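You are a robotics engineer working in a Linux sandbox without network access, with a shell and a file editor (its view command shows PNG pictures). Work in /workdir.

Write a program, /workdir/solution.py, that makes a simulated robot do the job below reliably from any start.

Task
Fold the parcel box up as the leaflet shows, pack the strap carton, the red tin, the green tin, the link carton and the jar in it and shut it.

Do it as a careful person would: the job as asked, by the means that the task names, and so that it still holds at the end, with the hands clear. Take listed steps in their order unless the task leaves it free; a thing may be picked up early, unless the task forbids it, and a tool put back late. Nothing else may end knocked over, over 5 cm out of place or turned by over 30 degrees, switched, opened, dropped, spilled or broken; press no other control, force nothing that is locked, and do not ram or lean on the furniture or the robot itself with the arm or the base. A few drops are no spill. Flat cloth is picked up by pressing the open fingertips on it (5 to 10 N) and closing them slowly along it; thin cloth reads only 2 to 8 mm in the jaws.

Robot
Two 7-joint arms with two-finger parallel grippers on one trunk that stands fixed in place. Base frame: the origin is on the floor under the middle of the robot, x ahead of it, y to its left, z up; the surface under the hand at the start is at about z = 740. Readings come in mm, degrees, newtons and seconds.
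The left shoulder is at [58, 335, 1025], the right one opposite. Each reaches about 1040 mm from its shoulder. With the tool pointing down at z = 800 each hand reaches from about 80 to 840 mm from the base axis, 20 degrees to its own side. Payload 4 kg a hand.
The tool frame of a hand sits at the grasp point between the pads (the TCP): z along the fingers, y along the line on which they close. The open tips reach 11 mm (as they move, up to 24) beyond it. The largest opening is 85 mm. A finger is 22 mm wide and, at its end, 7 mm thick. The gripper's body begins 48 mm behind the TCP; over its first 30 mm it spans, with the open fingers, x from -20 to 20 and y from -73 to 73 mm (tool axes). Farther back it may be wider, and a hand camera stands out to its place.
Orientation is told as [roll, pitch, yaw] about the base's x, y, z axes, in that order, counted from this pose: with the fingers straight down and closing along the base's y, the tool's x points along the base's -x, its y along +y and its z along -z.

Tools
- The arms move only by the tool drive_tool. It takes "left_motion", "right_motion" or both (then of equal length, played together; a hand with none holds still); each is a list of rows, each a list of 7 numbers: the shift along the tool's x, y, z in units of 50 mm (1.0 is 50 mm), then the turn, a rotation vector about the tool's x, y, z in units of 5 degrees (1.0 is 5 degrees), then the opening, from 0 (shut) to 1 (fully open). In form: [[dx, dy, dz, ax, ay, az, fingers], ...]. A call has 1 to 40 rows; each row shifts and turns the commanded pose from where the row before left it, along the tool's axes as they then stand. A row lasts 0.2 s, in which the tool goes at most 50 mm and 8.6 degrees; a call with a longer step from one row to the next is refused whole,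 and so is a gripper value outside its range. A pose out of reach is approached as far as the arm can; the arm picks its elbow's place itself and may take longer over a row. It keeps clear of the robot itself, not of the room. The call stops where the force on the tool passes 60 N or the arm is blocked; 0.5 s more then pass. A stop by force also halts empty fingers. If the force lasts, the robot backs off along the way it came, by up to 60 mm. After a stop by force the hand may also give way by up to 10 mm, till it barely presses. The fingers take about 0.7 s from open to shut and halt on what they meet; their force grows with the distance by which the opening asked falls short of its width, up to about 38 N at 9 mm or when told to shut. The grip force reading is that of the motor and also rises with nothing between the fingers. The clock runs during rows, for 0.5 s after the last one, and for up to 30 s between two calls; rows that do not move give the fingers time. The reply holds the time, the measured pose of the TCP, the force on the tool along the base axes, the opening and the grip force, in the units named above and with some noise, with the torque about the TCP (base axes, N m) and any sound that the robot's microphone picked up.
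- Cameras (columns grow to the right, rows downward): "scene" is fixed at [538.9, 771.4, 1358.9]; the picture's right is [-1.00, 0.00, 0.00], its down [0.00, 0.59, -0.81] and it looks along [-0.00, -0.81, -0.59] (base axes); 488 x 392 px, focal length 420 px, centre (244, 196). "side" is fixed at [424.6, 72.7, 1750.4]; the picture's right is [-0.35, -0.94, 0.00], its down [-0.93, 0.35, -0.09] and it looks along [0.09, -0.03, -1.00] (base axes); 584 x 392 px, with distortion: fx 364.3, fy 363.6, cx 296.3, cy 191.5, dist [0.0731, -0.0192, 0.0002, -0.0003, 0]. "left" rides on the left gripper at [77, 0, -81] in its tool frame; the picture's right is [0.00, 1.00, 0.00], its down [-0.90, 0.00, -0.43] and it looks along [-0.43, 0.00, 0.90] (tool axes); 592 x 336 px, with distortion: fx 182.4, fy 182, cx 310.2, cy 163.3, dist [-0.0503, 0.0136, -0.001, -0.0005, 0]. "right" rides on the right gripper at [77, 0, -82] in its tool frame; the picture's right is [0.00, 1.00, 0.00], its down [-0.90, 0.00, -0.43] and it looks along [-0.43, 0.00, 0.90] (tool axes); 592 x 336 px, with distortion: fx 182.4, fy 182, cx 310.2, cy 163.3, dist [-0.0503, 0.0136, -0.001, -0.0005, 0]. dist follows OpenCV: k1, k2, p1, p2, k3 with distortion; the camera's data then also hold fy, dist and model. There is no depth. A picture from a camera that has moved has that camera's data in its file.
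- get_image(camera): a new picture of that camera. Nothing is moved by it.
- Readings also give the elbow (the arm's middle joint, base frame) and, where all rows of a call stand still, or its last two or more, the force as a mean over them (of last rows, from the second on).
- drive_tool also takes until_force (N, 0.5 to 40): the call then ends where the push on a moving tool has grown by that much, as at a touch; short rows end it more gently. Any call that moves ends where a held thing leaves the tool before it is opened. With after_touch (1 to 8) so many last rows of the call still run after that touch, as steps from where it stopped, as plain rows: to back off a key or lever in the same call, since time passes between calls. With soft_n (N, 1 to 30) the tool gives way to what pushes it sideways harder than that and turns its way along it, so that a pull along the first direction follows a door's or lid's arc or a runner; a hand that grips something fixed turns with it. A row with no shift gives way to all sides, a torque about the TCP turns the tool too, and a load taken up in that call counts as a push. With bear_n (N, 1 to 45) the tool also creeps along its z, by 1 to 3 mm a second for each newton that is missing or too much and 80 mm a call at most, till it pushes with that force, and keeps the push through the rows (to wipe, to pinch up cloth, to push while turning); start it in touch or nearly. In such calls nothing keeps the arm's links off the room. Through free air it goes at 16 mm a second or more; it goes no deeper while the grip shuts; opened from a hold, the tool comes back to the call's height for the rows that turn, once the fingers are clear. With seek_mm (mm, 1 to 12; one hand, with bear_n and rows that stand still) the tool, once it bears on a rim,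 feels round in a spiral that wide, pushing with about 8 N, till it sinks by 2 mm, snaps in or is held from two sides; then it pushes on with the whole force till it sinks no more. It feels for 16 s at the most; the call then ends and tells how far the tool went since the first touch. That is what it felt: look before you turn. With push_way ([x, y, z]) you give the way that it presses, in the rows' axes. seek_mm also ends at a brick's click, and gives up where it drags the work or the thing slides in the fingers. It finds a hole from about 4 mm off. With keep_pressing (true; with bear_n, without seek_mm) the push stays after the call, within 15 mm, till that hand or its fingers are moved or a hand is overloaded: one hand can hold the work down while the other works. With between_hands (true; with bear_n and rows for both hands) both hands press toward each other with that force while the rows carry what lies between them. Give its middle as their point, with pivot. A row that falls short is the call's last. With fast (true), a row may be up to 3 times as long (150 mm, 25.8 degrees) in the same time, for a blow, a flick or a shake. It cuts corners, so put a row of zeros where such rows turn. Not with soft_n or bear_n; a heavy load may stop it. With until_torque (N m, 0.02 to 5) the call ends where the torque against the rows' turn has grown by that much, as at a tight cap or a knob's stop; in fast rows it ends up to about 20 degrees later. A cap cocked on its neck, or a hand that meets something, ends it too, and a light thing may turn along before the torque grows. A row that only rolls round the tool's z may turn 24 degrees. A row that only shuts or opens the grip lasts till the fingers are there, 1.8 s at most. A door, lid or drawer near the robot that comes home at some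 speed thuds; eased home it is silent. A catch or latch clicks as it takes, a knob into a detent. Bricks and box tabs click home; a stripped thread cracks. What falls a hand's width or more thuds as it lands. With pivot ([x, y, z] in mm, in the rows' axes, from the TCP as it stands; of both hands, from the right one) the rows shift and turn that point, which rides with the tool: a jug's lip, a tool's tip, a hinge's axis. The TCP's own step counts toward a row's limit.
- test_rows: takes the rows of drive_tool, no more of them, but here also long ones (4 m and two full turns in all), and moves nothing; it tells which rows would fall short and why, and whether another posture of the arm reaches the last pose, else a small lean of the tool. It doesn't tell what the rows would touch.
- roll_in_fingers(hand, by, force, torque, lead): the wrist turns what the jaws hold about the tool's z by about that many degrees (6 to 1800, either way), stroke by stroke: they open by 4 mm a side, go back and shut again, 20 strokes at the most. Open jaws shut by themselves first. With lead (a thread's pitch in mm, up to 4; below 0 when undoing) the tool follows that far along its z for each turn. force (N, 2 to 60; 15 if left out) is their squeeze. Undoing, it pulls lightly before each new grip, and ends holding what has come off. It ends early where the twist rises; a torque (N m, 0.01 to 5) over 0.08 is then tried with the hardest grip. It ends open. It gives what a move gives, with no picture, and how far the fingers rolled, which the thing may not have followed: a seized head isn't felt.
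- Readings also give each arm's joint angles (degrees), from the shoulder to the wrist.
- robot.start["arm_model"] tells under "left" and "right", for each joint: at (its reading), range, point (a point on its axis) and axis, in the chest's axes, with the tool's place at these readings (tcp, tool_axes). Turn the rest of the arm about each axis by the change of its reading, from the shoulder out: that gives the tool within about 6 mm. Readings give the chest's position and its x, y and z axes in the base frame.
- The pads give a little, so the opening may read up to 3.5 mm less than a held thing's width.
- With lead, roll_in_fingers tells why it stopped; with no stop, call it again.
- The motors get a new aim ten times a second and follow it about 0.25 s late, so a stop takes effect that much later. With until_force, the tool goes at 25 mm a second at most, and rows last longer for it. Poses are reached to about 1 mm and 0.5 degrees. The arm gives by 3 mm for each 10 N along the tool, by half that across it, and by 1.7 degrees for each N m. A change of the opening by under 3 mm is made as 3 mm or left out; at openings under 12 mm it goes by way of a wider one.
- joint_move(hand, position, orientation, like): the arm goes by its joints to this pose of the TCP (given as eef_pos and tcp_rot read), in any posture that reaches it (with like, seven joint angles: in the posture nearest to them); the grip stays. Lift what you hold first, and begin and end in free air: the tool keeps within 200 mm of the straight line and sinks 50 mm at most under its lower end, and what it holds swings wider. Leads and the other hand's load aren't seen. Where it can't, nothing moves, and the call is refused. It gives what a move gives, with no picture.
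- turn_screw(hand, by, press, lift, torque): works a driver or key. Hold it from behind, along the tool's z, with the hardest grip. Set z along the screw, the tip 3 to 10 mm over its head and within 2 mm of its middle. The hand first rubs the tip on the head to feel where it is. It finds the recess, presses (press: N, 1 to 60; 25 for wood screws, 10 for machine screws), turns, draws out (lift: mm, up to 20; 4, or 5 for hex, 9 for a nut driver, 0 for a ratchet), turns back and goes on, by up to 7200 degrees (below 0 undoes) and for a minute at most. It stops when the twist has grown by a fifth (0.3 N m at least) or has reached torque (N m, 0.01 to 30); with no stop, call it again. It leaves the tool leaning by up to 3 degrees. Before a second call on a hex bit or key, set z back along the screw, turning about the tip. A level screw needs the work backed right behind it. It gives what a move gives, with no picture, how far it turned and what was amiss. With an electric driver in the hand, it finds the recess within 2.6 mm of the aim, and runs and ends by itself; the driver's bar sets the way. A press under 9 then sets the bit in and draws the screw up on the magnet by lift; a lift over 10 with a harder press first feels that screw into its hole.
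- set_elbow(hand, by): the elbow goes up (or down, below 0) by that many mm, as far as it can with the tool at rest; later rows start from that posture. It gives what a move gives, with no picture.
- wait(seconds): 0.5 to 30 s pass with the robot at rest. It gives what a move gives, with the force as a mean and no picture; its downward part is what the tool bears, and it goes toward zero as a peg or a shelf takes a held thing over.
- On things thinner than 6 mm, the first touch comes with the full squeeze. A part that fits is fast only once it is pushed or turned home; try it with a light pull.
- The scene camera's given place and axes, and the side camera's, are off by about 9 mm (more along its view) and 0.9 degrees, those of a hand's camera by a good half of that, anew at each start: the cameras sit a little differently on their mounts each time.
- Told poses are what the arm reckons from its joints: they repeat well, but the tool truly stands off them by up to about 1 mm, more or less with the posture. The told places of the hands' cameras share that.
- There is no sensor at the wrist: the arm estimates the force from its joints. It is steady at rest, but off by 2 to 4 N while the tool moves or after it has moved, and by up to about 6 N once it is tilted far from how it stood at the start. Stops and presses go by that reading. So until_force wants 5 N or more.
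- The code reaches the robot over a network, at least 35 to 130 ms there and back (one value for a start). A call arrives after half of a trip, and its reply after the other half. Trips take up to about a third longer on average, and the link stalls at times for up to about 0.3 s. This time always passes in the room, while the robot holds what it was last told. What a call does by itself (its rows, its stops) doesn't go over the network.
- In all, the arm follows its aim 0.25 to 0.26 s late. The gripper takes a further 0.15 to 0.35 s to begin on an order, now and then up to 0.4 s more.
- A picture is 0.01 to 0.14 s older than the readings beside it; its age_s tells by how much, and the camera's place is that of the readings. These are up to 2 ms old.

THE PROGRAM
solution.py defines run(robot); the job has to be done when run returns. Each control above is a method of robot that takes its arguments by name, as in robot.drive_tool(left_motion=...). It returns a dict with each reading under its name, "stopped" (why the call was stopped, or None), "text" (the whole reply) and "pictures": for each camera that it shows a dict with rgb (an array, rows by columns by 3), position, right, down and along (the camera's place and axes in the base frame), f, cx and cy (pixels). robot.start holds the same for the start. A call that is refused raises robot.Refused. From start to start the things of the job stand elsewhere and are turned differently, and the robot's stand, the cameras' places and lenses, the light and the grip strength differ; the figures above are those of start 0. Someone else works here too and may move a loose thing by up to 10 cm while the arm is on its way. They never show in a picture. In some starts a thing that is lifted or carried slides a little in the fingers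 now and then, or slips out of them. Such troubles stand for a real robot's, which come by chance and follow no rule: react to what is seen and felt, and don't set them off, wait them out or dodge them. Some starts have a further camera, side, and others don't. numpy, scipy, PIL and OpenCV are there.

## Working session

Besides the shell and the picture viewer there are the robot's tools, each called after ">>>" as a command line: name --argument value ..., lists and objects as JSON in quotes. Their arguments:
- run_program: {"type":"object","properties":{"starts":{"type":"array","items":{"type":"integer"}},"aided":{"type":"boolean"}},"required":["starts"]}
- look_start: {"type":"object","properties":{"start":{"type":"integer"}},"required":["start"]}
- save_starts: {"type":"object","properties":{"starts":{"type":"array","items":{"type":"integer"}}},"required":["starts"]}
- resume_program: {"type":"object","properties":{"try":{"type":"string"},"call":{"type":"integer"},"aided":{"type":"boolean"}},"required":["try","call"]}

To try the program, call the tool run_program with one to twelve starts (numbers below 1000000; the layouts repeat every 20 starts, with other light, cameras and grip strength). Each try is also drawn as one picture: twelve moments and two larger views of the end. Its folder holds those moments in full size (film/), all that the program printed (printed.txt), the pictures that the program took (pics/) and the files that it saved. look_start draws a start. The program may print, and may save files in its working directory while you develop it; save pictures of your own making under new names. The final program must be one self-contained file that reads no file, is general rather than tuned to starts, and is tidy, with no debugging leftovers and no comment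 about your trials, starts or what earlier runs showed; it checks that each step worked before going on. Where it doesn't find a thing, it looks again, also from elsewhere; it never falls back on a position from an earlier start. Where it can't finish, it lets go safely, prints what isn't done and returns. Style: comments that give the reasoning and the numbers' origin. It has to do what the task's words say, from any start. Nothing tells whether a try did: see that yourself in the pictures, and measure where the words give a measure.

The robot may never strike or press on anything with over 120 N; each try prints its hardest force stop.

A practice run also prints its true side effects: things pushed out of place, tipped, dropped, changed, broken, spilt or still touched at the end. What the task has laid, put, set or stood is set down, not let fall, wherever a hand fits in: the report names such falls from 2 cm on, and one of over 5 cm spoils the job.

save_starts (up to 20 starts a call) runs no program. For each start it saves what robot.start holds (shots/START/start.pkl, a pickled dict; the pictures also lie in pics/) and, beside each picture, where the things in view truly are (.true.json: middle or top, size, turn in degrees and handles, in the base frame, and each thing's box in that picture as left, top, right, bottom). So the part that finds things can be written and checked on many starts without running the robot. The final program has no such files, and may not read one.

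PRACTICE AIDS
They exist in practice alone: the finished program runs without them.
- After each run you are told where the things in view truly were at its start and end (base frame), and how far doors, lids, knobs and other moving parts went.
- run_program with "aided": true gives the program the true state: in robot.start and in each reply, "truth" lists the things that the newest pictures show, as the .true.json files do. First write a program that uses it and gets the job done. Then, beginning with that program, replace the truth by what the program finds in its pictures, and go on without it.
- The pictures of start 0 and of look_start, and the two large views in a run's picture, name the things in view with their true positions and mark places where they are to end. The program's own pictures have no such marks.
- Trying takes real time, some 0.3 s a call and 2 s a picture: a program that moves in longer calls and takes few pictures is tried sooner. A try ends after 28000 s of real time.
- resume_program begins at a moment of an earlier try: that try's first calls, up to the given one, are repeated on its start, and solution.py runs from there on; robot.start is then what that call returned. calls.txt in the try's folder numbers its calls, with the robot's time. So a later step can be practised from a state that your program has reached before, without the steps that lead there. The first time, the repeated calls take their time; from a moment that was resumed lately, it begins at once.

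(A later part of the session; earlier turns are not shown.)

```bash
cd /workdir/w; cat p/b_vision.py; cat p/d_job.py
```

```text
# ---------------------------------------------------------------------------------------------
# Pictures. Everything is compared on the table's plane: a picture is laid onto it, and a model
# is cast onto it from the camera's place like a shadow.
# ---------------------------------------------------------------------------------------------
class Grid:
    """A square of cells on the table; rows run along x and columns along y."""

    def __init__(self, centre, half, cell):
        self.cell, self.size = cell, int(2 * half / cell) + 1
        self.corner = np.array([centre[0] - half, centre[1] - half])
        self.z = centre[2]

    def points(self):
        steps = np.arange(self.size) * self.cell
        x, y = np.meshgrid(self.corner[0] + steps, self.corner[1] + steps, indexing="ij")
        return np.stack([x, y, np.full_like(x, self.z)], -1)

    def place(self, row, column):
        return np.array([*(self.corner + self.cell * np.array([row, column])), self.z])

    def read(self, layer, points, outside=0.0):
        index = (np.asarray(points)[..., :2] - self.corner) / self.cell
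        return map_coordinates(layer, np.moveaxis(index, -1, 0), order=1, cval=outside, output=float)

    def draw(self, shapes):
        """The union of the convex hulls of sets of points."""
        layer = np.zeros((self.size, self.size), np.uint8)
        for shape in shapes:
            corners = np.round((shape[:, 1::-1] - self.corner[::-1]) * 16 / self.cell).astype(np.int32)
            cv2.fillConvexPoly(layer, cv2.convexHull(corners), 1, shift=4)
        return layer


def cast(points, eye, z):
    """Where the rays from the eye through the points meet the plane at height z."""
    rays = points - eye
    return eye + rays * ((z - eye[2]) / np.minimum(rays[..., 2:], -1.0))


def peak(values, low, high):
    """The commonest value between two bounds."""
    counts, edges = np.histogram(values, np.arange(low, high, 0.02))
    return edges[np.argmax(np.convolve(counts, [1, 2, 3, 2, 1], "same"))] + 0.01


class View:
    """A picture and its camera. mount: how the camera truly sits, as a shift and a turn."""

    def __init__(self, picture, table, mount=None):
        self.told = np.array(picture["position"], float)
        self.told_axes = np.array([picture[k] for k in ("right", "down", "along")], float).T
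        self.focal = np.array([picture["f"], picture.get("fy", picture["f"])], float)
        self.centre = np.array([picture["cx"], picture["cy"]], float)
        self.dist = np.array(picture.get("dist", np.zeros(5)), float)
        self.table, self.mount = table, np.zeros(6) if mount is None else mount
        # Colours as log ratios: a colour cast then only shifts them, and shade hardly does.
        red, green, blue = np.moveaxis(np.log(cv2.GaussianBlur(
            np.asarray(picture["rgb"], np.float32), (0, 0), 0.6) + 6), -1, 0)
        self.light = (red + green + blue) / 3
        warmth, tint = red - blue, green - (red + blue) / 2
        lit = self.light > np.log(45)
        # The table is the bluest large area, and the card is 0.6 to 1.1 warmer than that.
        bluest = np.percentile(warmth[lit], 2)
        cool = peak(warmth[lit], bluest - 0.05, bluest + 0.2)
        on_table = lit & (np.abs(warmth - cool) < 0.08)
        span = peak(warmth[lit] - cool, 0.52, 1.3) if np.mean(warmth[lit] > cool + 0.52) > 0.03 else 0.68
        self.warmth = (warmth - cool) / span        # table 0, white and grey about 0.4, card 1
        self.tint = (tint - np.median(tint[on_table])) / span
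        self.light -= np.median(self.light[on_table])

    def camera(self, mount=None):
        mount = self.mount if mount is None else mount
        return self.told + self.told_axes @ mount[:3], self.told_axes @ turned(mount[3:], 1.0)

    @property
    def eye(self):
        return self.camera()[0]

    def pixels(self, points):
        eye, axes = self.camera()
        ray = (points - eye) @ axes
        x, y = np.moveaxis(ray[..., :2] / np.maximum(ray[..., 2:], 1e-3), -1, 0)
        k1, k2, p1, p2, k3 = self.dist
        r = np.minimum(x * x + y * y, 5.0)          # the lens formula holds only about the picture
        gain = 1 + r * (k1 + r * (k2 + r * k3))
        bent = np.stack([x * gain + 2 * p1 * x * y + p2 * (r + 2 * x * x),
                         y * gain + p1 * (r + 2 * y * y) + 2 * p2 * x * y], -1)
        return np.clip(bent * self.focal + self.centre, -1e4, 1e4)

    def colours(self, points):
        """Warmth, tint and light at points of the room; NaN outside the picture."""
        uv = self.pixels(points).astype(np.float32)
        return [cv2.remap(layer.astype(np.float32), uv[..., 0], uv[..., 1], cv2.INTER_LINEAR,
                          borderValue=np.nan) for layer in (self.warmth, self.tint, self.light)]

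    def kinds(self, points):
        """Two masks: where card shows, and where bare table does. Dark things are neither."""
        warmth, tint, light = self.colours(points)
        card = (warmth > 0.68) & (warmth < 2.1) & (np.abs(tint) < 0.3) & (light > -1.1)
        bare = (warmth < 0.24) & (np.abs(tint) < 0.14) & (light > -0.8) & (light < 0.6)
        return card, bare

    def evidence(self, grid):
        card, bare = self.kinds(grid.points())
        return card.astype(np.float32) - bare

    def shadow(self, solids, grid):
        eye = self.eye
        return grid.draw([cast(solid, eye, grid.z) for solid in solids])


def search(views, box, yaws, half):
    """The best place for the box's outline within a square, over a list of turns."""
    area, best = Grid(box.origin, half + 320, 4.0), (-np.inf, box)
    stamp = Grid(box.origin, 320, 4.0)
    seen = [view.evidence(area) for view in views]
    for turn in yaws:
        solids = box.but(turn=turn).solids()
        score = 0
        for view, evidence in zip(views, seen):
            inside = view.shadow(solids, stamp)
            # Card inside the outline counts, and so does bare table in a band around it.
            band = cv2.dilate(inside, np.ones((9, 9), np.uint8))
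            score = score + cv2.matchTemplate(evidence, 2.0 * inside.astype(np.float32) - band, cv2.TM_CCORR)
        cell = np.unravel_index(np.argmax(score), score.shape)
        if score[cell] > best[0]:
            best = (score[cell], box.but(shift=np.array(cell) * 4.0 - half, turn=turn))
    return best[1]


def scan(views, box, name, angles):
    """The box with that angle of one crease which explains the pictures best."""
    grid = Grid(box.world((0, 55, 0)), 330, 1.5)
    seen = [view.evidence(grid) for view in views]
    tries = [box.but({name: float(a)}) for a in angles]
    scores = [sum((evidence * view.shadow(solids, grid)).sum() for view, evidence in zip(views, seen))
              for solids in (option.solids() for option in tries)]
    return tries[int(np.argmax(scores))]


def edge_matches(view, box):
    """Pairs the box's outline with the card's edge in a picture.

    Gives the panels and flat places of the outline's points, the outward normals, the rays (in
    the camera's axes) on which the edge was seen, the size of a pixel there, and how many points
    had a clear view but no edge.
    """
    eye, axes = view.camera()
    grid = Grid(box.world((0, 55, 0)), 400, 1.0)
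    inside = view.shadow(box.solids(), grid)
    low, high = (cast(box.carry(RIM_PANEL, RIM_PLACE + Z * z), eye, grid.z) for z in (0, CARD))
    along = cast(box.carry(RIM_PANEL, RIM_PLACE + RIM_ALONG), eye, grid.z) - low
    normal = np.cross(along, Z) / np.maximum(np.linalg.norm(along, axis=1, keepdims=True), 1e-6)
    normal *= np.where(grid.read(inside, low + 5 * normal) > grid.read(inside, low - 5 * normal), -1, 1)[:, None]
    upper = np.sum((high - low) * normal, 1) > 0
    point = np.where(upper[:, None], high, low)
    keep = np.linalg.norm(along, axis=1) > 0.5
    for offset, wanted in ((-8, 1), (-3, 1), (2, 0), (5, 0), (9, 0)):
        keep &= np.abs(grid.read(inside, point + offset * normal) - wanted) < 0.3
    pixel = 1 / np.maximum(np.linalg.norm(view.pixels(point + normal) - view.pixels(point), axis=1), 1e-3)
    index = np.flatnonzero(keep & (pixel < 4))
    if not len(index):
        return None
    offsets = np.linspace(-10, 10, 41)
    across = point[index, None] + offsets[:, None] * normal[index, None]
    card, bare = view.kinds(across)
    warmth = np.nan_to_num(view.colours(across)[0])
    found = card[:, :4].all(1) & bare[:, -4:].all(1) & ((card | bare).sum(1) > 41 - 8 * pixel[index] - 3)
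    missed = int(np.sum(card.all(1) | bare.all(1)))
    step = np.clip(np.argmax(warmth < 0.5, 1), 1, None)
    before, after = (warmth[np.arange(len(index)), k] for k in (step - 1, step))
    offset = offsets[step - 1] + 0.5 * (before - 0.5) / np.maximum(before - after, 1e-6)
    index, offset = index[found], offset[found]
    rays = (point[index] + offset[:, None] * normal[index] - eye) @ axes
    flat = RIM_PLACE[index] + Z * CARD * upper[index, None]
    return RIM_PANEL[index], flat, normal[index], rays, pixel[index], missed


def fit(views, box, slack=(), calibrate=False):
    """Fits the box's outline to the card's edges. Gives the box and the share of edge that agrees.

    slack names the creases that may move, each with how far (a standard deviation). With
    calibrate the views' mounts are fitted too, in place.
    """
    slack = dict(slack)
    mounts = list({id(view.mount): view.mount for view in views}.values()) if calibrate else []
    # The mounts are told to about 5 mm and 0.5 degrees.
    spread = np.array([30, 30, 10, *slack.values(), *[5, 5, 5, 0.5, 0.5, 0.5] * len(mounts)], float)
    guess = np.concatenate([np.zeros(3 + len(slack)), *mounts])

    def unpack(v):
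        angles = {name: box.angles.get(name, 0) + d for name, d in zip(slack, v[3:])}
        return box.but(angles, v[:2], v[2]), dict(zip(map(id, mounts), v[3 + len(slack):].reshape(-1, 6)))

    def errors(v, pairs):
        model, sits = unpack(v)
        parts = []
        for view, (panel, flat, normal, rays, pixel, _) in pairs:
            eye, axes = view.camera(sits.get(id(view.mount)))
            gap = cast(eye + rays @ axes.T, eye, view.table) - cast(model.carry(panel, flat), eye, view.table)
            parts.append(np.sum(gap * normal, 1) / pixel)
        return np.concatenate(parts)

    for width in (3.0, 1.5, 0.8, 0.6):              # pixels; errors beyond it count less and less
        pairs = [(view, match) for view in views if (match := edge_matches(view, unpack(guess)[0]))]
        if sum(len(match[0]) for _, match in pairs) < 30:
            return box, 0.0
        for _ in range(2):
            error = errors(guess, pairs)
            slope = np.stack([(errors(guess + 0.01 * d, pairs) - error) / 0.01 for d in np.eye(len(guess))], 1)
            weighted = slope.T / (1 + (error / width) ** 2)
            guess = guess - np.linalg.solve(weighted @ slope + np.diag(spread ** -2), weighted @ error + guess / spread ** 2)
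        for mount in mounts:
            mount[:] = unpack(guess)[1][id(mount)]
    error = errors(guess, pairs)
    return unpack(guess)[0], np.sum(np.abs(error) < 1.5) / (len(error) + sum(match[5] for _, match in pairs))


# ---------------------------------------------------------------------------------------------
# Finding the box.
# ---------------------------------------------------------------------------------------------
TABLE = 740.0                            # as the task tells it; a touch checks it
TRIES = 3
SIDES = (-1, 1)


class Frame:
    """The box's axes as one hand sees them: x is mirrored, if need be, to point to that hand's side."""

    def __init__(self, box, side):
        self.box, self.side = box, side
        self.hand = "left" if side * sind(box.yaw) > 0 else "right"
        self.other = OTHER[self.hand]
        self.ahead = 90 if sind(box.yaw) < 0 else 270      # the heading that leads away from the robot

    @classmethod
    def of(cls, box, hand):
        return cls(box, 1 if SIGN[hand] * sind(box.yaw) > 0 else -1)

    def way(self, angle):
        """The heading in the base frame of a heading in this one."""
        return self.box.yaw + (angle if self.side > 0 else 180 - angle)

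    def point(self, x, y, z=0.0):
        return self.box.world((self.side * x, y, z))

    def local(self, point):
        return self.box.local(point) * [self.side, 1, 1]

    def pose(self, x, y, z, camera, *leans, gap=0.0):
        """leans: pairs of degrees and the heading toward which the tool's top leans."""
        lean = sum((tilt * level(self.way(toward)) for tilt, toward in leans), np.zeros(3))
        return Pose(self.point(x, y, z), self.way(camera), lean, gap)


class Room:
    """The table's near edge, and how far each place on the table is from anything but the box."""

    def __init__(self, views, box):
        self.grid = Grid((560, 0, box.origin[2]), 560, 4.0)
        points = self.grid.points()
        bare, own = np.zeros((2, self.grid.size, self.grid.size), bool)
        for view in views:
            card, table = view.kinds(points)
            bare |= table
            own |= cv2.dilate(view.shadow(box.solids(), self.grid) & card, np.ones((3, 3), np.uint8)) > 0
        own |= self.grid.draw(box.solids()) > 0
        # The near edge: a line through the first bare cells of most columns.
        solid = cv2.morphologyEx(bare.astype(np.uint8), cv2.MORPH_OPEN, np.ones((5, 5), np.uint8))
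        columns = np.flatnonzero(solid.any(0) & (np.abs(points[0, :, 1]) < 450))
        first = points[solid.argmax(0)[columns], columns, :2]
        half = len(first) // 2
        slope = np.median((first[-half:, 0] - first[:half, 0]) / (first[-half:, 1] - first[:half, 1]))
        self.edge = np.poly1d([slope, np.percentile(first[:, 0] - slope * first[:, 1], 35)])
        taken = ~bare & ~own & (self.inside(points) > 8)
        self.taken = cv2.morphologyEx(taken.astype(np.uint8), cv2.MORPH_OPEN, np.ones((3, 3), np.uint8))
        self.distance = cv2.distanceTransform(1 - self.taken, cv2.DIST_L2, 5) * self.grid.cell

    def inside(self, points):
        """How far points lie beyond the near edge."""
        return points[..., 0] - self.edge(points[..., 1])

    def clearance(self, points):
        return self.grid.read(self.distance, np.atleast_2d(points))


class Eyes:
    """Moves the hands through free air, takes pictures with them and keeps track of the box."""

    def __init__(self, rig):
        self.rig, self.table = rig, TABLE
        self.mounts = {h: np.zeros(6) for h in HANDS}
        self.box = self.room = None
        self.ceiling = 110.0                         # fingertips at this height clear the whole box

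    def travel(self, hand, goal, height=None):
        """Through free air to a pose."""
        way = self.rig.route(hand, goal, self.table + (self.ceiling if height is None else height))
        self.rig.free_move(hand, *way, goal)

    def park(self, hand):
        goal = Pose((340, 470 * SIGN[hand], self.table + 230), 0)
        if np.linalg.norm(self.rig.aim[hand].tip - goal.tip) > 20:
            self.travel(hand, goal)

    def picture(self, hand):
        return View(self.rig.robot.get_image(camera=hand)["pictures"][hand], self.table, self.mounts[hand])

    def look(self, hand, spot, camera=0.0, height=320.0):
        """A picture from about above a spot, or from as near to that as the arm gets."""
        # The camera looks 25 degrees toward the fingers, so it stands back a little.
        pose = Pose(np.array([*spot[:2], self.table + height - CAMERA_UP])
                    + level(camera) * (0.22 * height - CAMERA_OUT), camera)
        outward = level(heading(pose.tip - self.rig.shoulder[hand]))
        while self.rig.span(hand, pose) > FARTHEST:
            pose = pose.but(-5 * outward)
        while self.rig.span(hand, pose) < NEAREST + 30:
            pose = pose.but(5 * outward)
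        self.travel(hand, pose)
        self.rig.move(hand, pose, still=1)           # a picture may be 0.14 s old
        return self.picture(hand)

    def survey(self):
        """Finds the flat blank, feels for the table and calibrates both hand cameras."""
        views = [View(picture, TABLE) for picture in self.rig.last["pictures"].values()]
        for attempt in range(TRIES):
            self.box = search(views, Box((520, 0, self.table), 0), np.arange(0, 360, 5), 300)
            near = "left" if self.box.origin[1] > 0 else "right"
            self.park(OTHER[near])
            if not attempt:
                self.feel_table(near)
            views = []
            for hand in (near, OTHER[near]):
                self.mounts[hand][:] = 0
                self.park(OTHER[hand])
                # Views from all round and from two heights tell the mount from the blank's place.
                for camera, height in ((0, 330), (-100, 250), (-170, 330), (80, 280)):
                    views.append(self.look(hand, self.box.world((0, 55, 0)), camera * SIGN[hand], height))
            self.box, share = fit(views, search(views, self.box, np.arange(-6, 7, 2), 40), calibrate=True)
            if share > 0.9:
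                self.room = Room(views, self.box)
                return
            views = views[-4:]
        raise Hitch("the blank was not found")

    def feel_table(self, hand):
        above = Pose(self.box.world((0, 0, 30)), 0)
        self.travel(hand, above)
        self.rig.move(hand, above.but(-Z * 55), step=5, until_force=12)
        felt = self.rig.pose(hand).tip[2] - CARD
        if abs(felt - TABLE) > 2.5:                  # the arm's own error is over 1 mm
            self.table = self.box.origin[2] = felt

    def read(self, views, doubts):
        """Fits the box to pictures. doubts: creases whose angles are unknown, with their ranges."""
        best = (self.box, 0.0)
        for reach, turns in ((20, np.arange(-6, 7, 3)), (140, np.arange(-40, 41, 5))):
            box = search(views, self.box, turns, reach)
            for _ in range(2):
                box = fit(views, box)[0]
                for name, (low, high) in doubts.items():
                    box = scan(views, box, name, np.arange(low, high + 1, 3))
            slack = {name: 4.0 if name in doubts else 1.0 for name, angle in box.angles.items() if angle}
            best = max(best, fit(views, box, slack), key=lambda found: found[1])
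            if best[1] > 0.85:
                break
        return best

    def locate(self, hand, doubts=(), spot=(0, 30), height=320.0):
        """Brings the box's place and angles up to date, looking again from elsewhere if need be."""
        views = []
        for camera, higher in ((0, 0), (-70, 40), (60, 80)):
            views.append(self.look(hand, Frame.of(self.box, hand).point(*spot), camera * SIGN[hand], height + higher))
            box, share = self.read(views, dict(doubts))
            if share > 0.8:
                break
        if share < 0.55:
            raise Hitch("the box was not found")
        self.box = box
        return views
```

```bash
cd /workdir/w; cat dv.py; cat build.py; cat mont.py; cat ../solution.py; ls ../runs | tail -5; cat ../runs/041_start0/log.txt | head -120
```

```text
"dev wrapper: records pictures and truth, checkpoints, logs"
import sys,pickle,os,traceback,numpy as np
sys.path.insert(0,'/workdir/w')
import sol, dev
from sol import *
np.set_printoptions(precision=1,suppress=True,linewidth=200)
class Spy:
    def __init__(s,robot): s.r=robot; s.start=robot.start; s.Refused=robot.Refused; s.n=0; s.pics=[]; s.T={}; s.note(robot.start); s.job=None
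    def note(s,r):
        s.fresh={t['name']:t for t in r.get('truth',[])}; s.T.update(s.fresh)
    def __getattr__(s,k):
        f=getattr(s.r,k)
        def g(**kw):
            s.n+=1; r=f(**kw)
            if k=='get_image':
                s.note(r); j=s.job
                s.pics.append(dict(r['pictures'][kw['camera']],cam=kw['camera'],truth=r.get('truth'),n=s.n,mount=j and j.mounts.get(kw['camera'],np.zeros(6)).copy(),box=j and j.box and j.box.but(),aim=j and dict(j.rig.aim)))
            else:
                x=[l for l in r['text'].split('\n') if not l.startswith(('time_s','left_','right_','chest','left joints','right joints','stops so far'))]
                if x: log('   TXT',s.n,' / '.join(x)[:230])
            return r
        return g
    def dump(s): pickle.dump(s.pics,open('pics.pkl','wb'))
LOG=[]
def log(*a): LOG.append(' '.join(str(x) for x in a)); open('log.txt','w').write('\n'.join(LOG)+'\n')
def short(n): return (n if isinstance(n,str) else ''.join(w[0] for w in n[0].split()).upper()+'-+'[n[1]>0])
def tname(n):
    if isinstance(n,str): return 'parcel box '+{'front':'front wall','top':'wall top','inner':'inner wall','back':'back wall','lid':'lid','flap':'lid flap'}[n]
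    return 'parcel box '+('right ' if n[1]>0 else 'left ')+{'wing':'lid wing'}.get(n[0],n[0])
def state(j,spy,only=None):
    b=j.box; t=spy.fresh.get('parcel box'); s=f'box {b.origin[:2]} {b.yaw:.1f}'
    if t: s+=f" err {b.local(t['centre'])[:2]} {wrap(t['yaw']-b.yaw):.1f}"
    for n,a in b.angles.items():
        tr=spy.fresh.get(tname(n))
        if (only and n in only) or (tr and abs(tr['now']-a)>4): s+=f" {short(n)}={a:.0f}({tr['now']:.0f})" if tr else f" {short(n)}={a:.0f}"
    return s
def make(robot,cls,ck=None):
    spy=Spy(robot); j=cls(Rig(spy)); spy.job=j; j.spy=spy; j.skip=0
    if ck:
        d=pickle.load(open(ck,'rb')); j.__dict__.update(d['job']); j.rig.aim=d['aim']; spy.n=d['n']; j.skip=d['k']
    j.k=0
    read,attempt=j.read,j.attempt
    def read2(views,doubts,*a,**k):
        b,s=read(views,doubts,*a,**k); old=j.box; j.box=b; log(f'  pic{len(spy.pics)-1} n{spy.n} share {s:.2f}',state(j,spy,doubts)); j.box=old; return b,s
    def attempt2(what,step,*a):
        j.k+=1
        if j.k<=j.skip: return
        pickle.dump(dict(job={k:v for k,v in j.__dict__.items() if k not in('rig','spy','read','attempt','skip','k')},aim=j.rig.aim,n=spy.n,k=j.k-1),open(f'ck{j.k}.pkl','wb'))
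        log(f'STEP {j.k} call {spy.n} t={j.rig.last["time_s"]:.0f}',what,[x for x in a if not callable(x) and not isinstance(x,list)])
        def step2(*b):
            if b[-1]: log(' RETRY',b[-1])
            try: return step(*b)
            except Hitch as e: log(' HITCH',e,[l.strip() for l in traceback.format_exc().split('\n') if 'sol.py' in l][-4:-1]); raise
        return attempt(what,step2,*a)
    j.read,j.attempt=read2,attempt2
    return j
def guard(j,f):
    try: f()
    except Hitch as e: log('FAILED',e); print('FAILED',e)
    finally: j.spy.dump()
import glob,sys
src=''.join(open(f).read() for f in sorted(glob.glob('/workdir/w/p/*.py')))
open('/workdir/w/sol.py','w').write(src)
if len(sys.argv)>1: open('/workdir/solution.py','w').write(src)
import sys,glob,os
from PIL import Image, ImageDraw
# mont.py run cols scale pattern [l t r b]
d=sorted(glob.glob('/workdir/runs/*'))[-1] if sys.argv[1]=='.' else glob.glob(f'/workdir/runs/{sys.argv[1]}*')[0]
cols=int(sys.argv[2]); s=float(sys.argv[3])
fs=sorted(f for p in sys.argv[4].split(',') for f in glob.glob(f'{d}/{p}.png'))
ims=[Image.open(f).convert('RGB') for f in fs]
if len(sys.argv)>5: ims=[i.crop(tuple(int(a) for a in sys.argv[5:9])) for i in ims]
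ims=[i.resize((int(i.width*s),int(i.height*s)),Image.BICUBIC) for i in ims]
w=max(i.width for i in ims); h=max(i.height for i in ims)
M=Image.new('RGB',(w*min(cols,len(ims)),h*((len(ims)+cols-1)//cols)))
for k,(i,f) in enumerate(zip(ims,fs)):
    ImageDraw.Draw(i).text((3,3),os.path.basename(f)[:-4],fill=(255,255,0)); M.paste(i,((k%cols)*w,(k//cols)*h))
M.save('/workdir/w/a.png'); print(M.size,len(fs))
import sys; sys.path.insert(0,'/workdir/w')
from dv import *
def run(robot):
    j=make(robot,Folder)
    guard(j,lambda:(j.survey(),j.fold()))
038_start17
039_start17
040_start12
040_start7
041_start0
   TXT 3 stopped in row 9 (left hand): the force on the tool changed by as much as was asked; the commanded pose now lies on the row's line, as far along as the tool got
STEP 1 call 28 t=63 folding a side [-1]
  pic8 n32 share 1.00 box [447.8  88.9] 235.5 err [-0.2  0.1] 0.5
  pic9 n47 share 0.99 box [448.3  89.3] 235.6 err [-0.2  0.7] 0.4 S-=79(83)
  pic10 n55 share 0.94 box [448.2  89.5] 235.6 err [-0.9  0.3] -0.6 S-=119(94)
STEP 2 call 55 t=130 folding a side [1]
   TXT 57 stopped in row 3 (right hand): the held thing left the tool; the commanded pose is now the measured one
  pic11 n60 share 0.68 box [447.1  90.3] 235.5 err [0.6 1.4] 0.5 S-=119(94)
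  pic12 n63 share 0.83 box [447.1  90.2] 235.6 err [0.4 1.4] 0.4 S-=119(94)
  pic13 n78 share 0.91 box [445.3  85.6] 235.8 err [-7.6  1.7] -0.8 S-=120(94) S+=92(83)
STEP 3 call 78 t=183 folding two ears [1]
  pic14 n89 share 0.97 box [457.   97.8] 234.8 err [-5.5  2.3] -1.8 S-=120(94) S+=90(83) FE+=6(3) BE+=-1
   TXT 90 stopped in row 4 (left hand): the held thing left the tool; the commanded pose is now the measured one
 RETRY 1
  pic15 n96 share 0.58 box [458.6 101.1] 233.8 err [-1.9  2.8] -0.8 FE+=0(3) BE+=-1(1)
  pic16 n99 share 0.74 box [459.5 101.2] 233.7 err [-1.3  2.1] -0.7 FE+=3(3) BE+=0(1)
  pic17 n102 share 0.76 box [459.9 101.5] 233.6 err [-0.8  2. ] -0.6 FE+=3(3) BE+=0(1)
  pic18 n116 share 1.00 box [474.1 120. ] 229.9 err [-0.3  3.5] 0.1 S-=120(94) FE+=3(2) BE+=1
   TXT 117 stopped in row 4 (left hand): the held thing left the tool; the commanded pose is now the measured one
 RETRY 2
  pic19 n123 share 0.67 box [474.8 119.5] 229.9 err [-0.3  2.7] 0.1 FE+=0(2) BE+=1(1)
  pic20 n126 share 0.81 box [475.3 119.3] 229.9 err [-0.1  2.1] 0.1 S-=120(94) FE+=2(2) BE+=1(1)
  pic21 n140 share 1.00 box [493.5 133.3] 227.0 err [-0.1  3.4] 0.0 S-=120(94) FE+=3(3) BE+=0
   TXT 141 stopped in row 4 (left hand): the held thing left the tool; the commanded pose is now the measured one
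FAILED folding two ears did not work
```

```bash
cd /workdir/w; cat ex.py | head -300; wc -l dev.py
```

```text
from dev import *
sind=lambda a:np.sin(np.radians(a)); cosd=lambda a:np.cos(np.radians(a))
def tipr(g):
    # four-bar: 57 mm link, pad half-gap = 42.6 g
    y=42.6*g+9.6; return 24.1-(np.sqrt(66.6**2-9.6**2)-np.sqrt(66.6**2-y*y))*13.1/(np.sqrt(66.6**2-9.6**2)-np.sqrt(66.6**2-52.2**2))
SHORT={'left side':'Ls','right side':'Rs','left front ear':'Lf','left back ear':'Lb','right front ear':'Rf','right back ear':'Rb','front wall':'F','wall top':'T','inner wall':'I','back wall':'B','lid':'Lid','lid flap':'Flap','left lid wing':'Lw','right lid wing':'Rw'}
class Ex(Rig):
    def frame(s,c,B): s.c,s.B=c,B
    def W(s,p,R,g=0): 
        R=s.B@R; return (s.c+s.B@np.array(p,float)-R[:,2]*tipr(g),R,g)
    def tip(s,h):
        p,R=s.pose(h); return s.B.T@(p+R[:,2]*tipr(s.g[h])-s.c)
    def mv(s,h,*way,**kw): return s.go(**{h:[s.W(*w) for w in way]},**kw)
    def look(s,tag,h=None,cams=('scene',),only=None):
        A={}; b=None
        for c in cams:
            s.pic(c); A.update(angles(s.truth)); b=([t for t in s.truth if t['name']=='parcel box']+[b])[0]
        print(tag,s.n,*( [s.tip(h),'F',s.B.T@s.force(h),'g',s.last[h+'_finger_gap']] if h else []),'|',b and (s.B.T@(np.array(b['centre'])-s.c)).round(0),b and b['yaw'],b and b['tilt'],' '.join(f'{SHORT[k]}={v:.0f}' for k,v in A.items() if abs(v)>1 and (only is None or SHORT[k] in only)))
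    def wait(s,t): s.last=s.r.wait(seconds=t); s.n+=1
def ori(cam,tilt=0,lean=None):
    "tool down, camera toward box direction cam (deg), top leaning by tilt toward box direction lean"
    R=rot(Z,cam+180)@R0
    return R if not tilt else rot([-sind(lean),cosd(lean),0],tilt)@R
HAND={-1:'left',1:'right'}
def out(s): return 0 if s>0 else 180
def up(g,h,z=120):
    p,R=g.cmd[h]; g.go(**{h:[(np.array([p[0],p[1],740+z+24]),R)]})
def turn(g,h,p,R,gr=0):
    "go to a pose by the yaw winding that suits the hand"
    p,R,_=g.W(p,R,gr); p0,R1=g.cmd[h]
    def yaw(R):
        y=np.degrees(np.arctan2(R[1,1],R[0,1]))-90
        return (y+45)%360-45 if h=='left' else -((-y+45)%360-45)
    a,b=yaw(R1),yaw(R); n=int(abs(b-a)//90)+1
    T0=R1@(rot(Z,a)@R0).T; T1=R@(rot(Z,b)@R0).T; S=Slerp([0,1],Rot.from_matrix([T0,T1]))
    g.go(**{h:[(p0+(p-p0)*k/n,S(k/n).as_matrix()@rot(Z,a+(b-a)*k/n)@R0,gr) for k in range(1,n+1)]})
def hold(g,h,p,R,f,gr=0):
    p=np.array([*p,3.]); low=11*abs(R[2,0])+(7+42*gr)*abs(R[2,1])
    g.mv(h,(p+Z*70,R,gr),(p+Z*(low+4),R,gr)); g.mv(h,(p+Z*(low-f/3.0),R,gr),step=3,still=1)
def side(g,s,over=147):
    w,h=HAND[s],HAND[-s]
    RW=ori(out(s),1.5,out(-s)); RH=ori(out(s),25,out(-s))
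    turn(g,w,(s*170,0,120),RW); turn(g,h,(-s*45,0,120),RH,.6)
    hold(g,h,(-s*45,0),RH,40,.6)
    g.mv(w,((s*166,0,6),RW)); g.mv(w,((s*164,0,-2.5),RW),step=3,still=1); g.look('down',w,())
    g.mv(w,((s*148,0,-2.5),RW),step=4,still=1); g.look('pre',w,())
    r=30.6
    g.mv(w,*[((s*(117.5+r*cosd(b)),0,.3+(r+5)*sind(b)+min(b/3,2)),RW) for b in range(4,49,4)],step=4)
    g.mv(w,((s*150,0,42),RW),((s*168,0,30),RW),((s*168,0,6),RW),step=12); g.look('lifted',w,(h,))
    g.mv(w,((s*158,0,8),RW),((s*148,0,19),RW),((s*133,0,25),RW),((s*110,0,26),RW),((s*97,0,24),RW),step=5)
    g.mv(w,((s*90,0,19),RW),((s*88,0,16),RW),step=3); g.wait(7); g.look('over',w,(h,))
    g.mv(w,((s*100,0,30),RW),((s*125,0,45),RW),step=8); g.look('rest',w,(h,))

def ear(g,s,e,over=145):
    w,h=HAND[s],HAND[-s]
    flip=180 if e*g.B[0,1]<0 else 0
    def at(a,r=36,z=8):
        u=np.array([-s*sind(a),e*cosd(a)]); n=np.array([s*cosd(a),e*sind(a)])
        return ((*(np.array([s*106.5,e*65.7])+u*r+n*12.5),z),ori(np.degrees(np.arctan2(n[1],n[0]))+flip))
    p,R=at(0); turn(g,w,(s*135,e*102,70),R)
    g.mv(w,((s*135,e*102,8),R))
    for a0,a1 in ((0,45),(45,90),(90,120),(120,over)):
        g.mv(w,*[at(a) for a in np.linspace(a0,a1,5)],step=8); g.look(f'ear {a1}',w,(h,))
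    g.wait(6)
    g.mv(w,*[at(a) for a in np.linspace(over,70,6)],step=12); g.mv(w,at(70,z=65)); g.look('ear rest',w,(h,))
def front1(g):
    w,h='right','left'; RW=ori(0,1.5,90); RH=ori(-30,30,150)
    turn(g,h,(-15,45,130),RH,0); hold(g,h,(-15,45),RH,35,0)
    turn(g,w,(0,-175,120),RW)
    o=('F','T','I','Ls','Rs','Lf','Rf')
    g.mv(w,((0,-172,6),RW)); g.mv(w,((0,-170,-2.5),RW),step=3,still=1)
    g.mv(w,((0,-159.5,-2.5),RW),step=4,still=1); g.look('pre',w,(h,),o)
    r=83.5; a0=0
    for a in (5,10,16,24,32):
        g.mv(w,*[((0,-76-r*cosd(b),.3+(r+3)*sind(b)),RW) for b in np.linspace(a0,a,3)[1:]],step=4); g.look(a,w,(h,),o); a0=a
    for y,z in ((-135,52),(-120,58),(-100,62),(-85,62),(-70,62),(-55,58)):
        g.mv(w,((0,y,z),RW),step=6); g.look(y,w,(h,),o)
def hold(g,h,p,R,f,gr=0,bias=(0,0)):
    p=np.array([*p,3.]); low=11*abs(R[2,0])+(7+42*gr)*abs(R[2,1])
    g.mv(h,(p+Z*70,R,gr),(p+Z*(low+4),R,gr)); g.mv(h,(p+Z*(low-f/3.0*.7),R,gr),(p+Z*(low-f/3.0)+[*bias,0],R,gr),step=3,still=1)
def gait(edge,d,Rb,hh,ww,pre,lift=9,drop=5,sg=1):
    "waypoints that bring the pad's face under an edge"
    d=np.array([*d,0.]); e=sg*np.cross(Z,d); edge=np.array([*edge,0.])
    psi=np.degrees(3.5/(2*ww)); rho=np.degrees(np.arcsin(drop/(2*ww)))
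    def at(corner,P,yaw,roll):
        M=rot(Z,-sg*yaw)@rot(d,sg*roll); return (P-M@(d*hh+e*ww*corner),M@Rb)
    A=edge+e*ww; Bc=edge-e*ww
    return [at(1,A-d*5+Z*6,psi,0),at(1,A-d*4-Z*2.5,psi,0),at(1,A+d*pre-Z*2.5,psi,0),at(1,A+d*pre+Z*lift,psi,0),at(1,A+d*pre+Z*lift,psi,rho),at(1,A+d*pre+Z*lift,0,rho),
            at(-1,Bc+d*pre+Z*(lift-drop),-psi*.7,rho),at(-1,Bc+d*pre+Z*(lift-drop),-psi*.7,0),at(-1,Bc+d*pre+Z*(lift-drop),0,0)]
def front1(g):
    w,h='right','left'; RW=ori(0,1.5,90); RH=ori(-30,30,150)
    turn(g,h,(-15,45,130),RH,0); hold(g,h,(-15,45),RH,40,0,(0,-3))
    turn(g,w,(0,-175,120),RW)
    o=('F','T','I','Ls','Rs','Lf','Rf')
    for i,p in enumerate(gait((0,-159.7),(0,1),RW,7,11,7,lift=11)):
        g.mv(w,p,step=4 if i else 40,turn=4,still=1)
        if i>1: g.look(f'gait{i}',w,(h,),o)
    r=83.5; a0=7
    for a in (12,18,24,32,40):
        g.mv(w,*[((0,-76-r*cosd(b),-4.5+(r+3)*sind(b)),RW) for b in np.linspace(a0,a,3)[1:]],step=4); g.look(a,w,(h,),o); a0=a
    for y,z in ((-120,58),(-100,62),(-85,62),(-70,62),(-55,58)):
        g.mv(w,((0,y,z),RW),step=6); g.look(y,w,(h,),o)

def front2(g):
    w,h='right','left'; RW=ori(0,1.5,90); RH=ori(-30,30,150)
    turn(g,h,(-15,45,130),RH,0); hold(g,h,(-15,45),RH,40,0,(0,-3))
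    turn(g,w,(0,-175,120),RW)
    o=('F','T','I','Ls','Rs','Lf','Rf')
    g.mv(w,((0,-174,6),RW)); g.mv(w,((0,-172,-2.5),RW),step=3,still=1)
    g.mv(w,((0,-151,-2.5),RW),step=4,still=1); g.look('pre',w,(h,),o)
    g.mv(w,((0,-150,12),RW),step=4,still=1); g.look('12',w,(h,),o)
    g.mv(w,((0,-146,26),RW),step=4,still=1); g.look('26',w,(h,),o)
    g.mv(w,((0,-139,38),RW),step=4,still=1); g.look('38',w,(h,),o)
    g.mv(w,((0,-165,30),RW),((0,-176,15),RW),((0,-174,2),RW),step=8); g.look('rest',w,(h,),o)
    for y,z in ((-160,2),(-148,14),(-135,30),(-120,44),(-100,56),(-85,60),(-70,62),(-55,60),(-45,54)):
        g.mv(w,((0,y,z),RW),step=5); g.look(y,w,(h,),o)

def front3(g):
    w,h='right','left'; RW=ori(0,1.5,90); RH=ori(-30,30,150)
    turn(g,h,(-15,45,130),RH,0); hold(g,h,(-15,45),RH,40,0,(0,-5))
    def P(y,z,gap=46): return ((0,y-gap/2,z),RW,gap/85.3)   # y: pad face of the inner finger
    turn(g,w,(0,-200,120),RW,46/85.3)
    o=('F','T','I','Ls','Rs','Lf','Rf')
    g.mv(w,P(-174,6)); g.mv(w,P(-172,-2.5),step=3,still=1)
    g.mv(w,P(-152,-2.5),step=4,still=1); g.look('pre',w,(h,),o)
    for y,z,gap in ((-150,16,46),(-142,34,46),(-120,36,46),(-100,36,46),(-76,38,46),(-72,50,46),(-55,53,46),(-42,50,46),(-40,38,46),(-41,32,30),(-50,20,21),(-58,12,13),(-63,12,5)):
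        g.mv(w,P(y,z,gap),step=4,still=2 if gap<46 else 0); g.look((y,z),w,(h,),o)

def front4(g):
    w,h='right','left'; RW=ori(0,1.5,90); RH=ori(-30,30,150)
    turn(g,h,(-15,45,130),RH,0); hold(g,h,(-15,45),RH,40,0,(0,-5))
    def P(y,z,gap=0): return ((0,y-gap/2,z),RW,gap/85.3)   # y: pad face of the inner finger
    turn(g,w,(0,-175,120),RW,0)
    o=('F','T','I','Ls','Rs','Lf','Rf')
    g.mv(w,P(-174,6)); g.mv(w,P(-172,-2.5),step=3,still=1)
    g.mv(w,P(-151,-2.5),P(-150,12),P(-146,26),P(-139,36),step=4); g.look('up',w,(h,),o)
    for y,z,gap in ((-120,36,0),(-100,36,0),(-76,38,0),(-72,50,0),(-55,53,0),(-42,50,0),(-40,48,46),(-40,38,46),(-41,32,30),(-50,20,21),(-58,12,13),(-63,12,5)):
        g.mv(w,P(y,z,gap),step=4,still=2 if gap else 0); g.look((y,z),w,(h,),o)

def front5(g):
    w,h='right','left'; RW=ori(0,1.5,90); RH=ori(-30,30,150)
    turn(g,h,(-15,45,130),RH,0); hold(g,h,(-15,45),RH,40,0,(0,-5))
    def P(y,z,gap=0): return ((0,y-gap/2,z),RW,gap/85.3)   # y: pad face of the inner finger
    turn(g,w,(0,-175,120),RW,0)
    o=('F','T','I','Ls','Rs','Lf','Rf')
    g.mv(w,P(-174,6)); g.mv(w,P(-172,-2.5),step=3,still=1)
    g.mv(w,P(-151,-2.5),P(-150,12),P(-146,26),P(-139,36),step=4); g.look('up',w,(h,),o)
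    g.mv(w,P(-165,30),P(-176,15),P(-174,0),step=8); g.look('rest',w,(h,),o)
    def A(b): return P(-69-88*cosd(b)-7+8,1.5+88*sind(b)-5-b/9)
    b0=0
    for b in (15,30,45,60,75):
        g.mv(w,*[A(a) for a in np.linspace(max(b0,3),b,4)],step=5); g.look(b,w,(h,),o); b0=b
    for y,z,gap in ((-75,77,0),(-55,74,0),(-42,62,0),(-41,60,46),(-38,46,46),(-38,38,46),(-41,30,30),(-50,20,21),(-58,12,13),(-63,12,5)):
        g.mv(w,P(y,z,gap),step=4,still=2 if gap else 0); g.look((y,z),w,(h,),o)

def front6(g):
    w,h='right','left'; RW=ori(-90,1.5,90); RH=ori(-30,30,150)
    turn(g,h,(-15,52,130),RH,0); hold(g,h,(-15,52),RH,40,0,(0,-8))
    def P(y,z): return ((0,y-11,z),RW,0)   # y: the pushing face
    turn(g,w,(0,-178,120),RW,0)
    o=('F','T','I','Ls','Rs','Lf','Rf')
    g.mv(w,P(-167,6)); g.mv(w,P(-165,-2.5),step=3,still=1)
    g.mv(w,P(-146,-2.5),P(-145,12),P(-141,26),P(-134,36),step=4); g.look('up',w,(h,),o)
    g.mv(w,P(-158,30),P(-169,15),P(-167,0),step=8); g.look('rest',w,(h,),o)
    def A(b): return P(-69-88*cosd(b)+7,1.5+88*sind(b)-5-b/9)
    b0=0
    for b in (30,75):
        g.mv(w,*[A(a) for a in np.linspace(max(b0,3),b,7)],step=5); g.look(b,w,(h,),o); b0=b
    for y,z in ((-68,77),(-48,74),(-35,62),(-28,46),(-22,38),(-18,30),(-19,20),(-27,12),(-34,8),(-40,7),(-46,7)):
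        g.mv(w,P(y,z),step=4); g.look((y,z),w,(h,),o)
    g.mv(w,P(-25,10),P(-10,60),step=6); g.look('rest',w,(h,),o)

def square(g):
    R={s:ori(out(s),0,0) for s in (-1,1)}
    for s in (-1,1): turn(g,HAND[s],(s*140,0,100),R[s])
    for x,z,st in ((135,30,30),(117,30,4),(135,30,8),(140,120,30)):
        g.go(**{HAND[s]:[g.W((s*x,0,z),R[s])] for s in (-1,1)},step=st,still=2)
    g.look('square',None,('scene','side'))
def front7(g):
    w,h='right','left'; RW=ori(-90,1.5,90); RH=ori(-30,30,150)
    turn(g,h,(-15,52,130),RH,0); hold(g,h,(-15,52),RH,40,0,(0,-8))
    def P(y,z): return ((0,y-11,z),RW,0)   # y: the pushing face
    turn(g,w,(0,-178,120),RW,0)
    o=('F','T','I','Ls','Rs','Lf','Rf')
    g.mv(w,P(-167,6)); g.mv(w,P(-165,-2.5),step=3,still=1)
    g.mv(w,P(-146,-2.5),P(-145,12),P(-141,26),P(-135,34),step=4)
    g.mv(w,P(-158,30),P(-169,15),P(-167,0),step=8); g.look('rest',w,(h,),o)
    def A(b): return P(-69-88*cosd(b)+7,1.5+88*sind(b)-5-b/9)
    g.mv(w,*[A(a) for a in np.linspace(3,75,13)],P(-68,77),P(-50,74),step=5); g.look('up',w,(h,),o)
    save(g,'up',c=g.c,B=g.B)
    for y,z in ((-37,62),(-28,46),(-22,38),(-18,30),(-19,20),(-27,12),(-34,8),(-40,7),(-46,7)):
        g.mv(w,P(y,z),step=4); g.look((y,z),w,(h,),o)
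    g.mv(w,P(-25,10),P(-10,60),step=6); g.look('rest',w,(h,),o)

def front8(g):
    w,h='right','left'; RW=ori(0,1.5,90); RH=ori(-30,30,150)
    turn(g,h,(-15,52,130),RH,0); hold(g,h,(-15,52),RH,40,0,(0,-10))
    def P(y,z): return ((0,y-7,z),RW,0)   # y: the pushing face
    def Q(y,z,t):
        R=ori(0,t,90); return (np.array([0,y,z])+R[:,1]*np.sign(R[1,1])*7,R,0)
    turn(g,w,(0,-178,120),RW,0)
    o=('F','T','I','Ls','Rs','Lf','Rf')
    g.mv(w,P(-167,6)); g.mv(w,P(-165,-2.5),step=3,still=1)
    g.mv(w,P(-145,-2.5),P(-144,12),P(-140,26),P(-134,34),step=4)
    g.mv(w,P(-158,30),P(-169,15),P(-167,0),step=8); g.look('rest',w,(h,),o)
    def A(b): return P(-69-88*cosd(b)+7,1.5+88*sind(b)-6-b/40)
    g.mv(w,*[A(a) for a in np.linspace(4,75,13)],P(-66,82),P(-48,79),step=5); g.look('up',w,(h,),o)
    g.mv(w,P(-32,65),step=4); g.look('60',w,(h,),o)
    for y,z,t in ((-37,46,1.5),(-35,30,4),(-40,19,8),(-48,14,12)):
        g.mv(w,Q(y,z,t),step=4); g.look((y,z),w,(h,),o)
    p,R=g.cmd[h]; g.go(**{h:[(p+g.B[:,1]*14,R)]},step=4)
    for y,z,t in ((-54,14,12),(-60,15,12),(-66,15,12),(-72,15,12)):
        p,R=g.cmd[h]; g.go(**{h:[(p+g.B[:,1]*2,R)],w:[g.W(*Q(y,z,t))]},step=3); g.look((y,z),w,(h,),o); print(g.B.T@g.force(h))
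    g.mv(w,Q(-45,15,12),P(-20,70),step=6); g.look('rest',w,(h,),o)

def P(y,z): return ((0,y-7,z),ori(0,1.5,90),0)   # y: the pushing face
def Q(y,z,t):
    R=ori(0,t,90); return (np.array([0,y,z])+R[:,1]*np.sign(R[1,1])*7,R,0)
o=('F','T','I','Ls','Rs','Lf','Rf')
def front9(g):
    w,h='right','left'; RW=ori(0,1.5,90); RH=ori(-30,30,150)
    turn(g,h,(-15,52,130),RH,0); hold(g,h,(-15,52),RH,40,0,(0,-10))
    turn(g,w,(0,-178,120),RW,0)
    g.mv(w,P(-167,6)); g.mv(w,P(-165,-2.5),step=3,still=1)
    g.mv(w,P(-145,-2.5),P(-144,12),P(-140,26),P(-134,34),step=4)
    g.mv(w,P(-158,30),P(-169,15),P(-167,0),step=8)
    def A(b): return P(-69-88*cosd(b)+7,1.5+88*sind(b)-6-b/40)
    g.mv(w,*[A(a) for a in np.linspace(4,75,13)],P(-66,82),P(-48,79),P(-32,65),Q(-37,46,1.5),Q(-34,30,4),step=5); g.look('up',w,(h,),o)
    save(g,'rolled',c=g.c,B=g.B)
def latch(g):
    w,h='right','left'
    p,R=g.cmd[h]; g.go(**{h:[(p+g.B[:,1]*14+R[:,2]*7,R)]},step=4)
    for y,z,t in ((-36,16,8),(-42,8,12),(-48,5,12)):
        g.mv(w,Q(y,z,t),step=4); g.look((y,z),w,(h,),o)
    for y,z,t in ((-56,7,12),(-63,10,12),(-70,13,12),(-77,15,12),(-84,15,12)):
        p,R=g.cmd[h]; g.go(**{h:[(p+g.B[:,1]*3,R)],w:[g.W(*Q(y,z,t))]},step=3); g.look((y,z),w,(h,),o); print(g.B.T@g.force(h))
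    g.mv(w,Q(-45,15,12),P(-20,70),step=6); g.look('rest',w,(h,),o)

def pinch(g):
    w,h='right','left'
    def Q2(y,z,t,l):
        R=rot(Y,l)@ori(0,t,90); return (np.array([0,y,z+11*sind(l)])+R[:,1]*np.sign(R[1,1])*7,R,0)
    g.mv(w,Q2(-37,18,8,6),Q2(-45,12,12,12),step=4); g.look('246',w,(h,),o)
    p,R=g.cmd[h]; g.go(**{h:[(p+g.B[:,1]*10-R[:,2]*14,R),(p-g.B[:,0]*60+Z*120,R)]},step=20)
    RP=ori(180,12,180); turn(g,h,(-65,-55,110),RP,.6); g.look('there',h,(h,),o)
    g.mv(h,((-62,-56,50),RP,.6),((-62,-56,8),RP,.6),step=10); g.look('down',h,(h,),o)
    g.mv(h,((-62,-58,8),RP,.35),step=3,still=2); g.look('.35',h,(h,),o)
    g.mv(h,((-62,-62,8),RP,.15),step=3,still=3); g.look('.15',h,(h,),o)
    g.mv(h,((-62,-65,8),RP,0),step=3,still=5); g.look('0',h,(h,),o); print(g.last['left_finger_force'])
    g.mv(w,Q2(-30,14,12,12),Q2(-20,80,12,12),step=8); g.look('w off',h,(h,),o)
    save(g,'pinched',c=g.c,B=g.B)
    g.mv(h,((-62,-60,8),RP,.6),step=3,still=5); g.mv(h,((-62,-60,90),RP,.6)); g.look('open',h,(h,),o)

def pinch(g):
    w,h='right','left'
    def Q2(y,z,t,l):
        R=rot(Y,l)@ori(0,t,90); return (np.array([0,y,z+11*sind(l)])+R[:,1]*np.sign(R[1,1])*7,R,0)
    g.mv(w,Q2(-36,20,8,12),step=4); g.look('220',w,(h,),o)
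    p,R=g.cmd[h]; g.go(**{h:[(p+g.B[:,1]*8-R[:,2]*14,R),(p-g.B[:,0]*60+Z*120,R)]},step=20)
    RP=ori(180,12,180); turn(g,h,(-65,-55,110),RP,.8)
    g.mv(h,((-62,-55,50),RP,.8),((-62,-55,11),RP,.8),step=10); g.look('down',h,(h,),o)
    g.mv(h,((-62,-56,11),RP,.45),((-62,-58,11),RP,.3),((-62,-62,11),RP,.15),((-62,-65,11),RP,0),step=1,still=3); g.look('0',h,(h,),o); print(g.last['left_finger_force'])
    g.mv(w,Q2(-20,80,8,12),step=8)
    for z in (6,2,-2):
        g.mv(h,((-62,-65,z),RP,0),step=2,still=2); g.look(z,h,(h,),o)
    g.mv(h,((-62,-65,9),RP,0),step=4,still=2)
    save(g,'pinched',c=g.c,B=g.B)
    g.mv(h,((-62,-65,9),RP,.6),step=3,still=5); g.mv(h,((-62,-60,90),RP,.6)); g.look('open',h,(h,),o)

def seat(g):
    w,h='right','left'
    RP=ori(180,12,180); RW=ori(0,10,0)
    g.mv(h,((-62,-65,5),RP,0),step=4)
    g.mv(w,((30,-64,75),RW),((30,-64,52),RW),step=10)
    for z in (46,42,38,35):
        g.mv(w,((30,-64,z),RW),step=2,still=2); g.look(z,w,(h,),o); print(g.last['text'][-200:] if z==38 else '')
    g.mv(w,((40,-64,90),RW),step=10)
    g.mv(h,((-62,-65,5),RP,.6),step=3,still=5); g.mv(h,((-62,-60,90),RP,.6)); g.look('open',h,(h,),o)
    save(g,'front',c=g.c,B=g.B)

def seat2(g):
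    w,h='right','left'
    g.c=g.c+g.B@[2,4,0]
    RW=ori(0,0,0)
    g.mv(h,((-160,-60,110),ori(180,12,180),.6))
    g.mv(w,((0,-63,75),RW),((0,-63,52),RW),step=10)
    for z in (43,40,37,34,31):
        g.mv(w,((0,-63,z),RW),step=2,still=2); g.look(z,w,(h,),o)
    g.mv(w,((0,-64,90),RW),step=10); g.look('open',h,(h,),o)
    save(g,'front2',c=g.c,B=g.B)

def refit(g):
    g.pic('scene'); T={t['name']:t for t in g.truth}; g.pic('side'); T.update({t['name']:t for t in g.truth}); b=T['parcel box']
    g.frame(np.array([*b['centre'][:2],740.]),rot(Z,b['yaw'])); print('refit',g.c,b['yaw'])
def drag(g,dy):
    w='right'; R=ori(0); turn(g,w,(0,-65,90),R,.5)
    g.mv(w,((0,-65,20),R,.5),step=10); g.mv(w,((0,-65.5,20),R,0),still=4)
    g.mv(w,((0,-65.5+dy,20),R,0),step=10); g.mv(w,((0,-65.5+dy,20),R,.5),still=4); g.mv(w,((0,-65+dy,110),R,.5))
def crease(g,w,h,hinge,nd,r,over,pre,wait=7,o=None,flip=0):
    n=np.array([cosd(nd),sind(nd)]); R=ori(nd+flip,1.5,nd+180); k=r/43
92 dev.py
```

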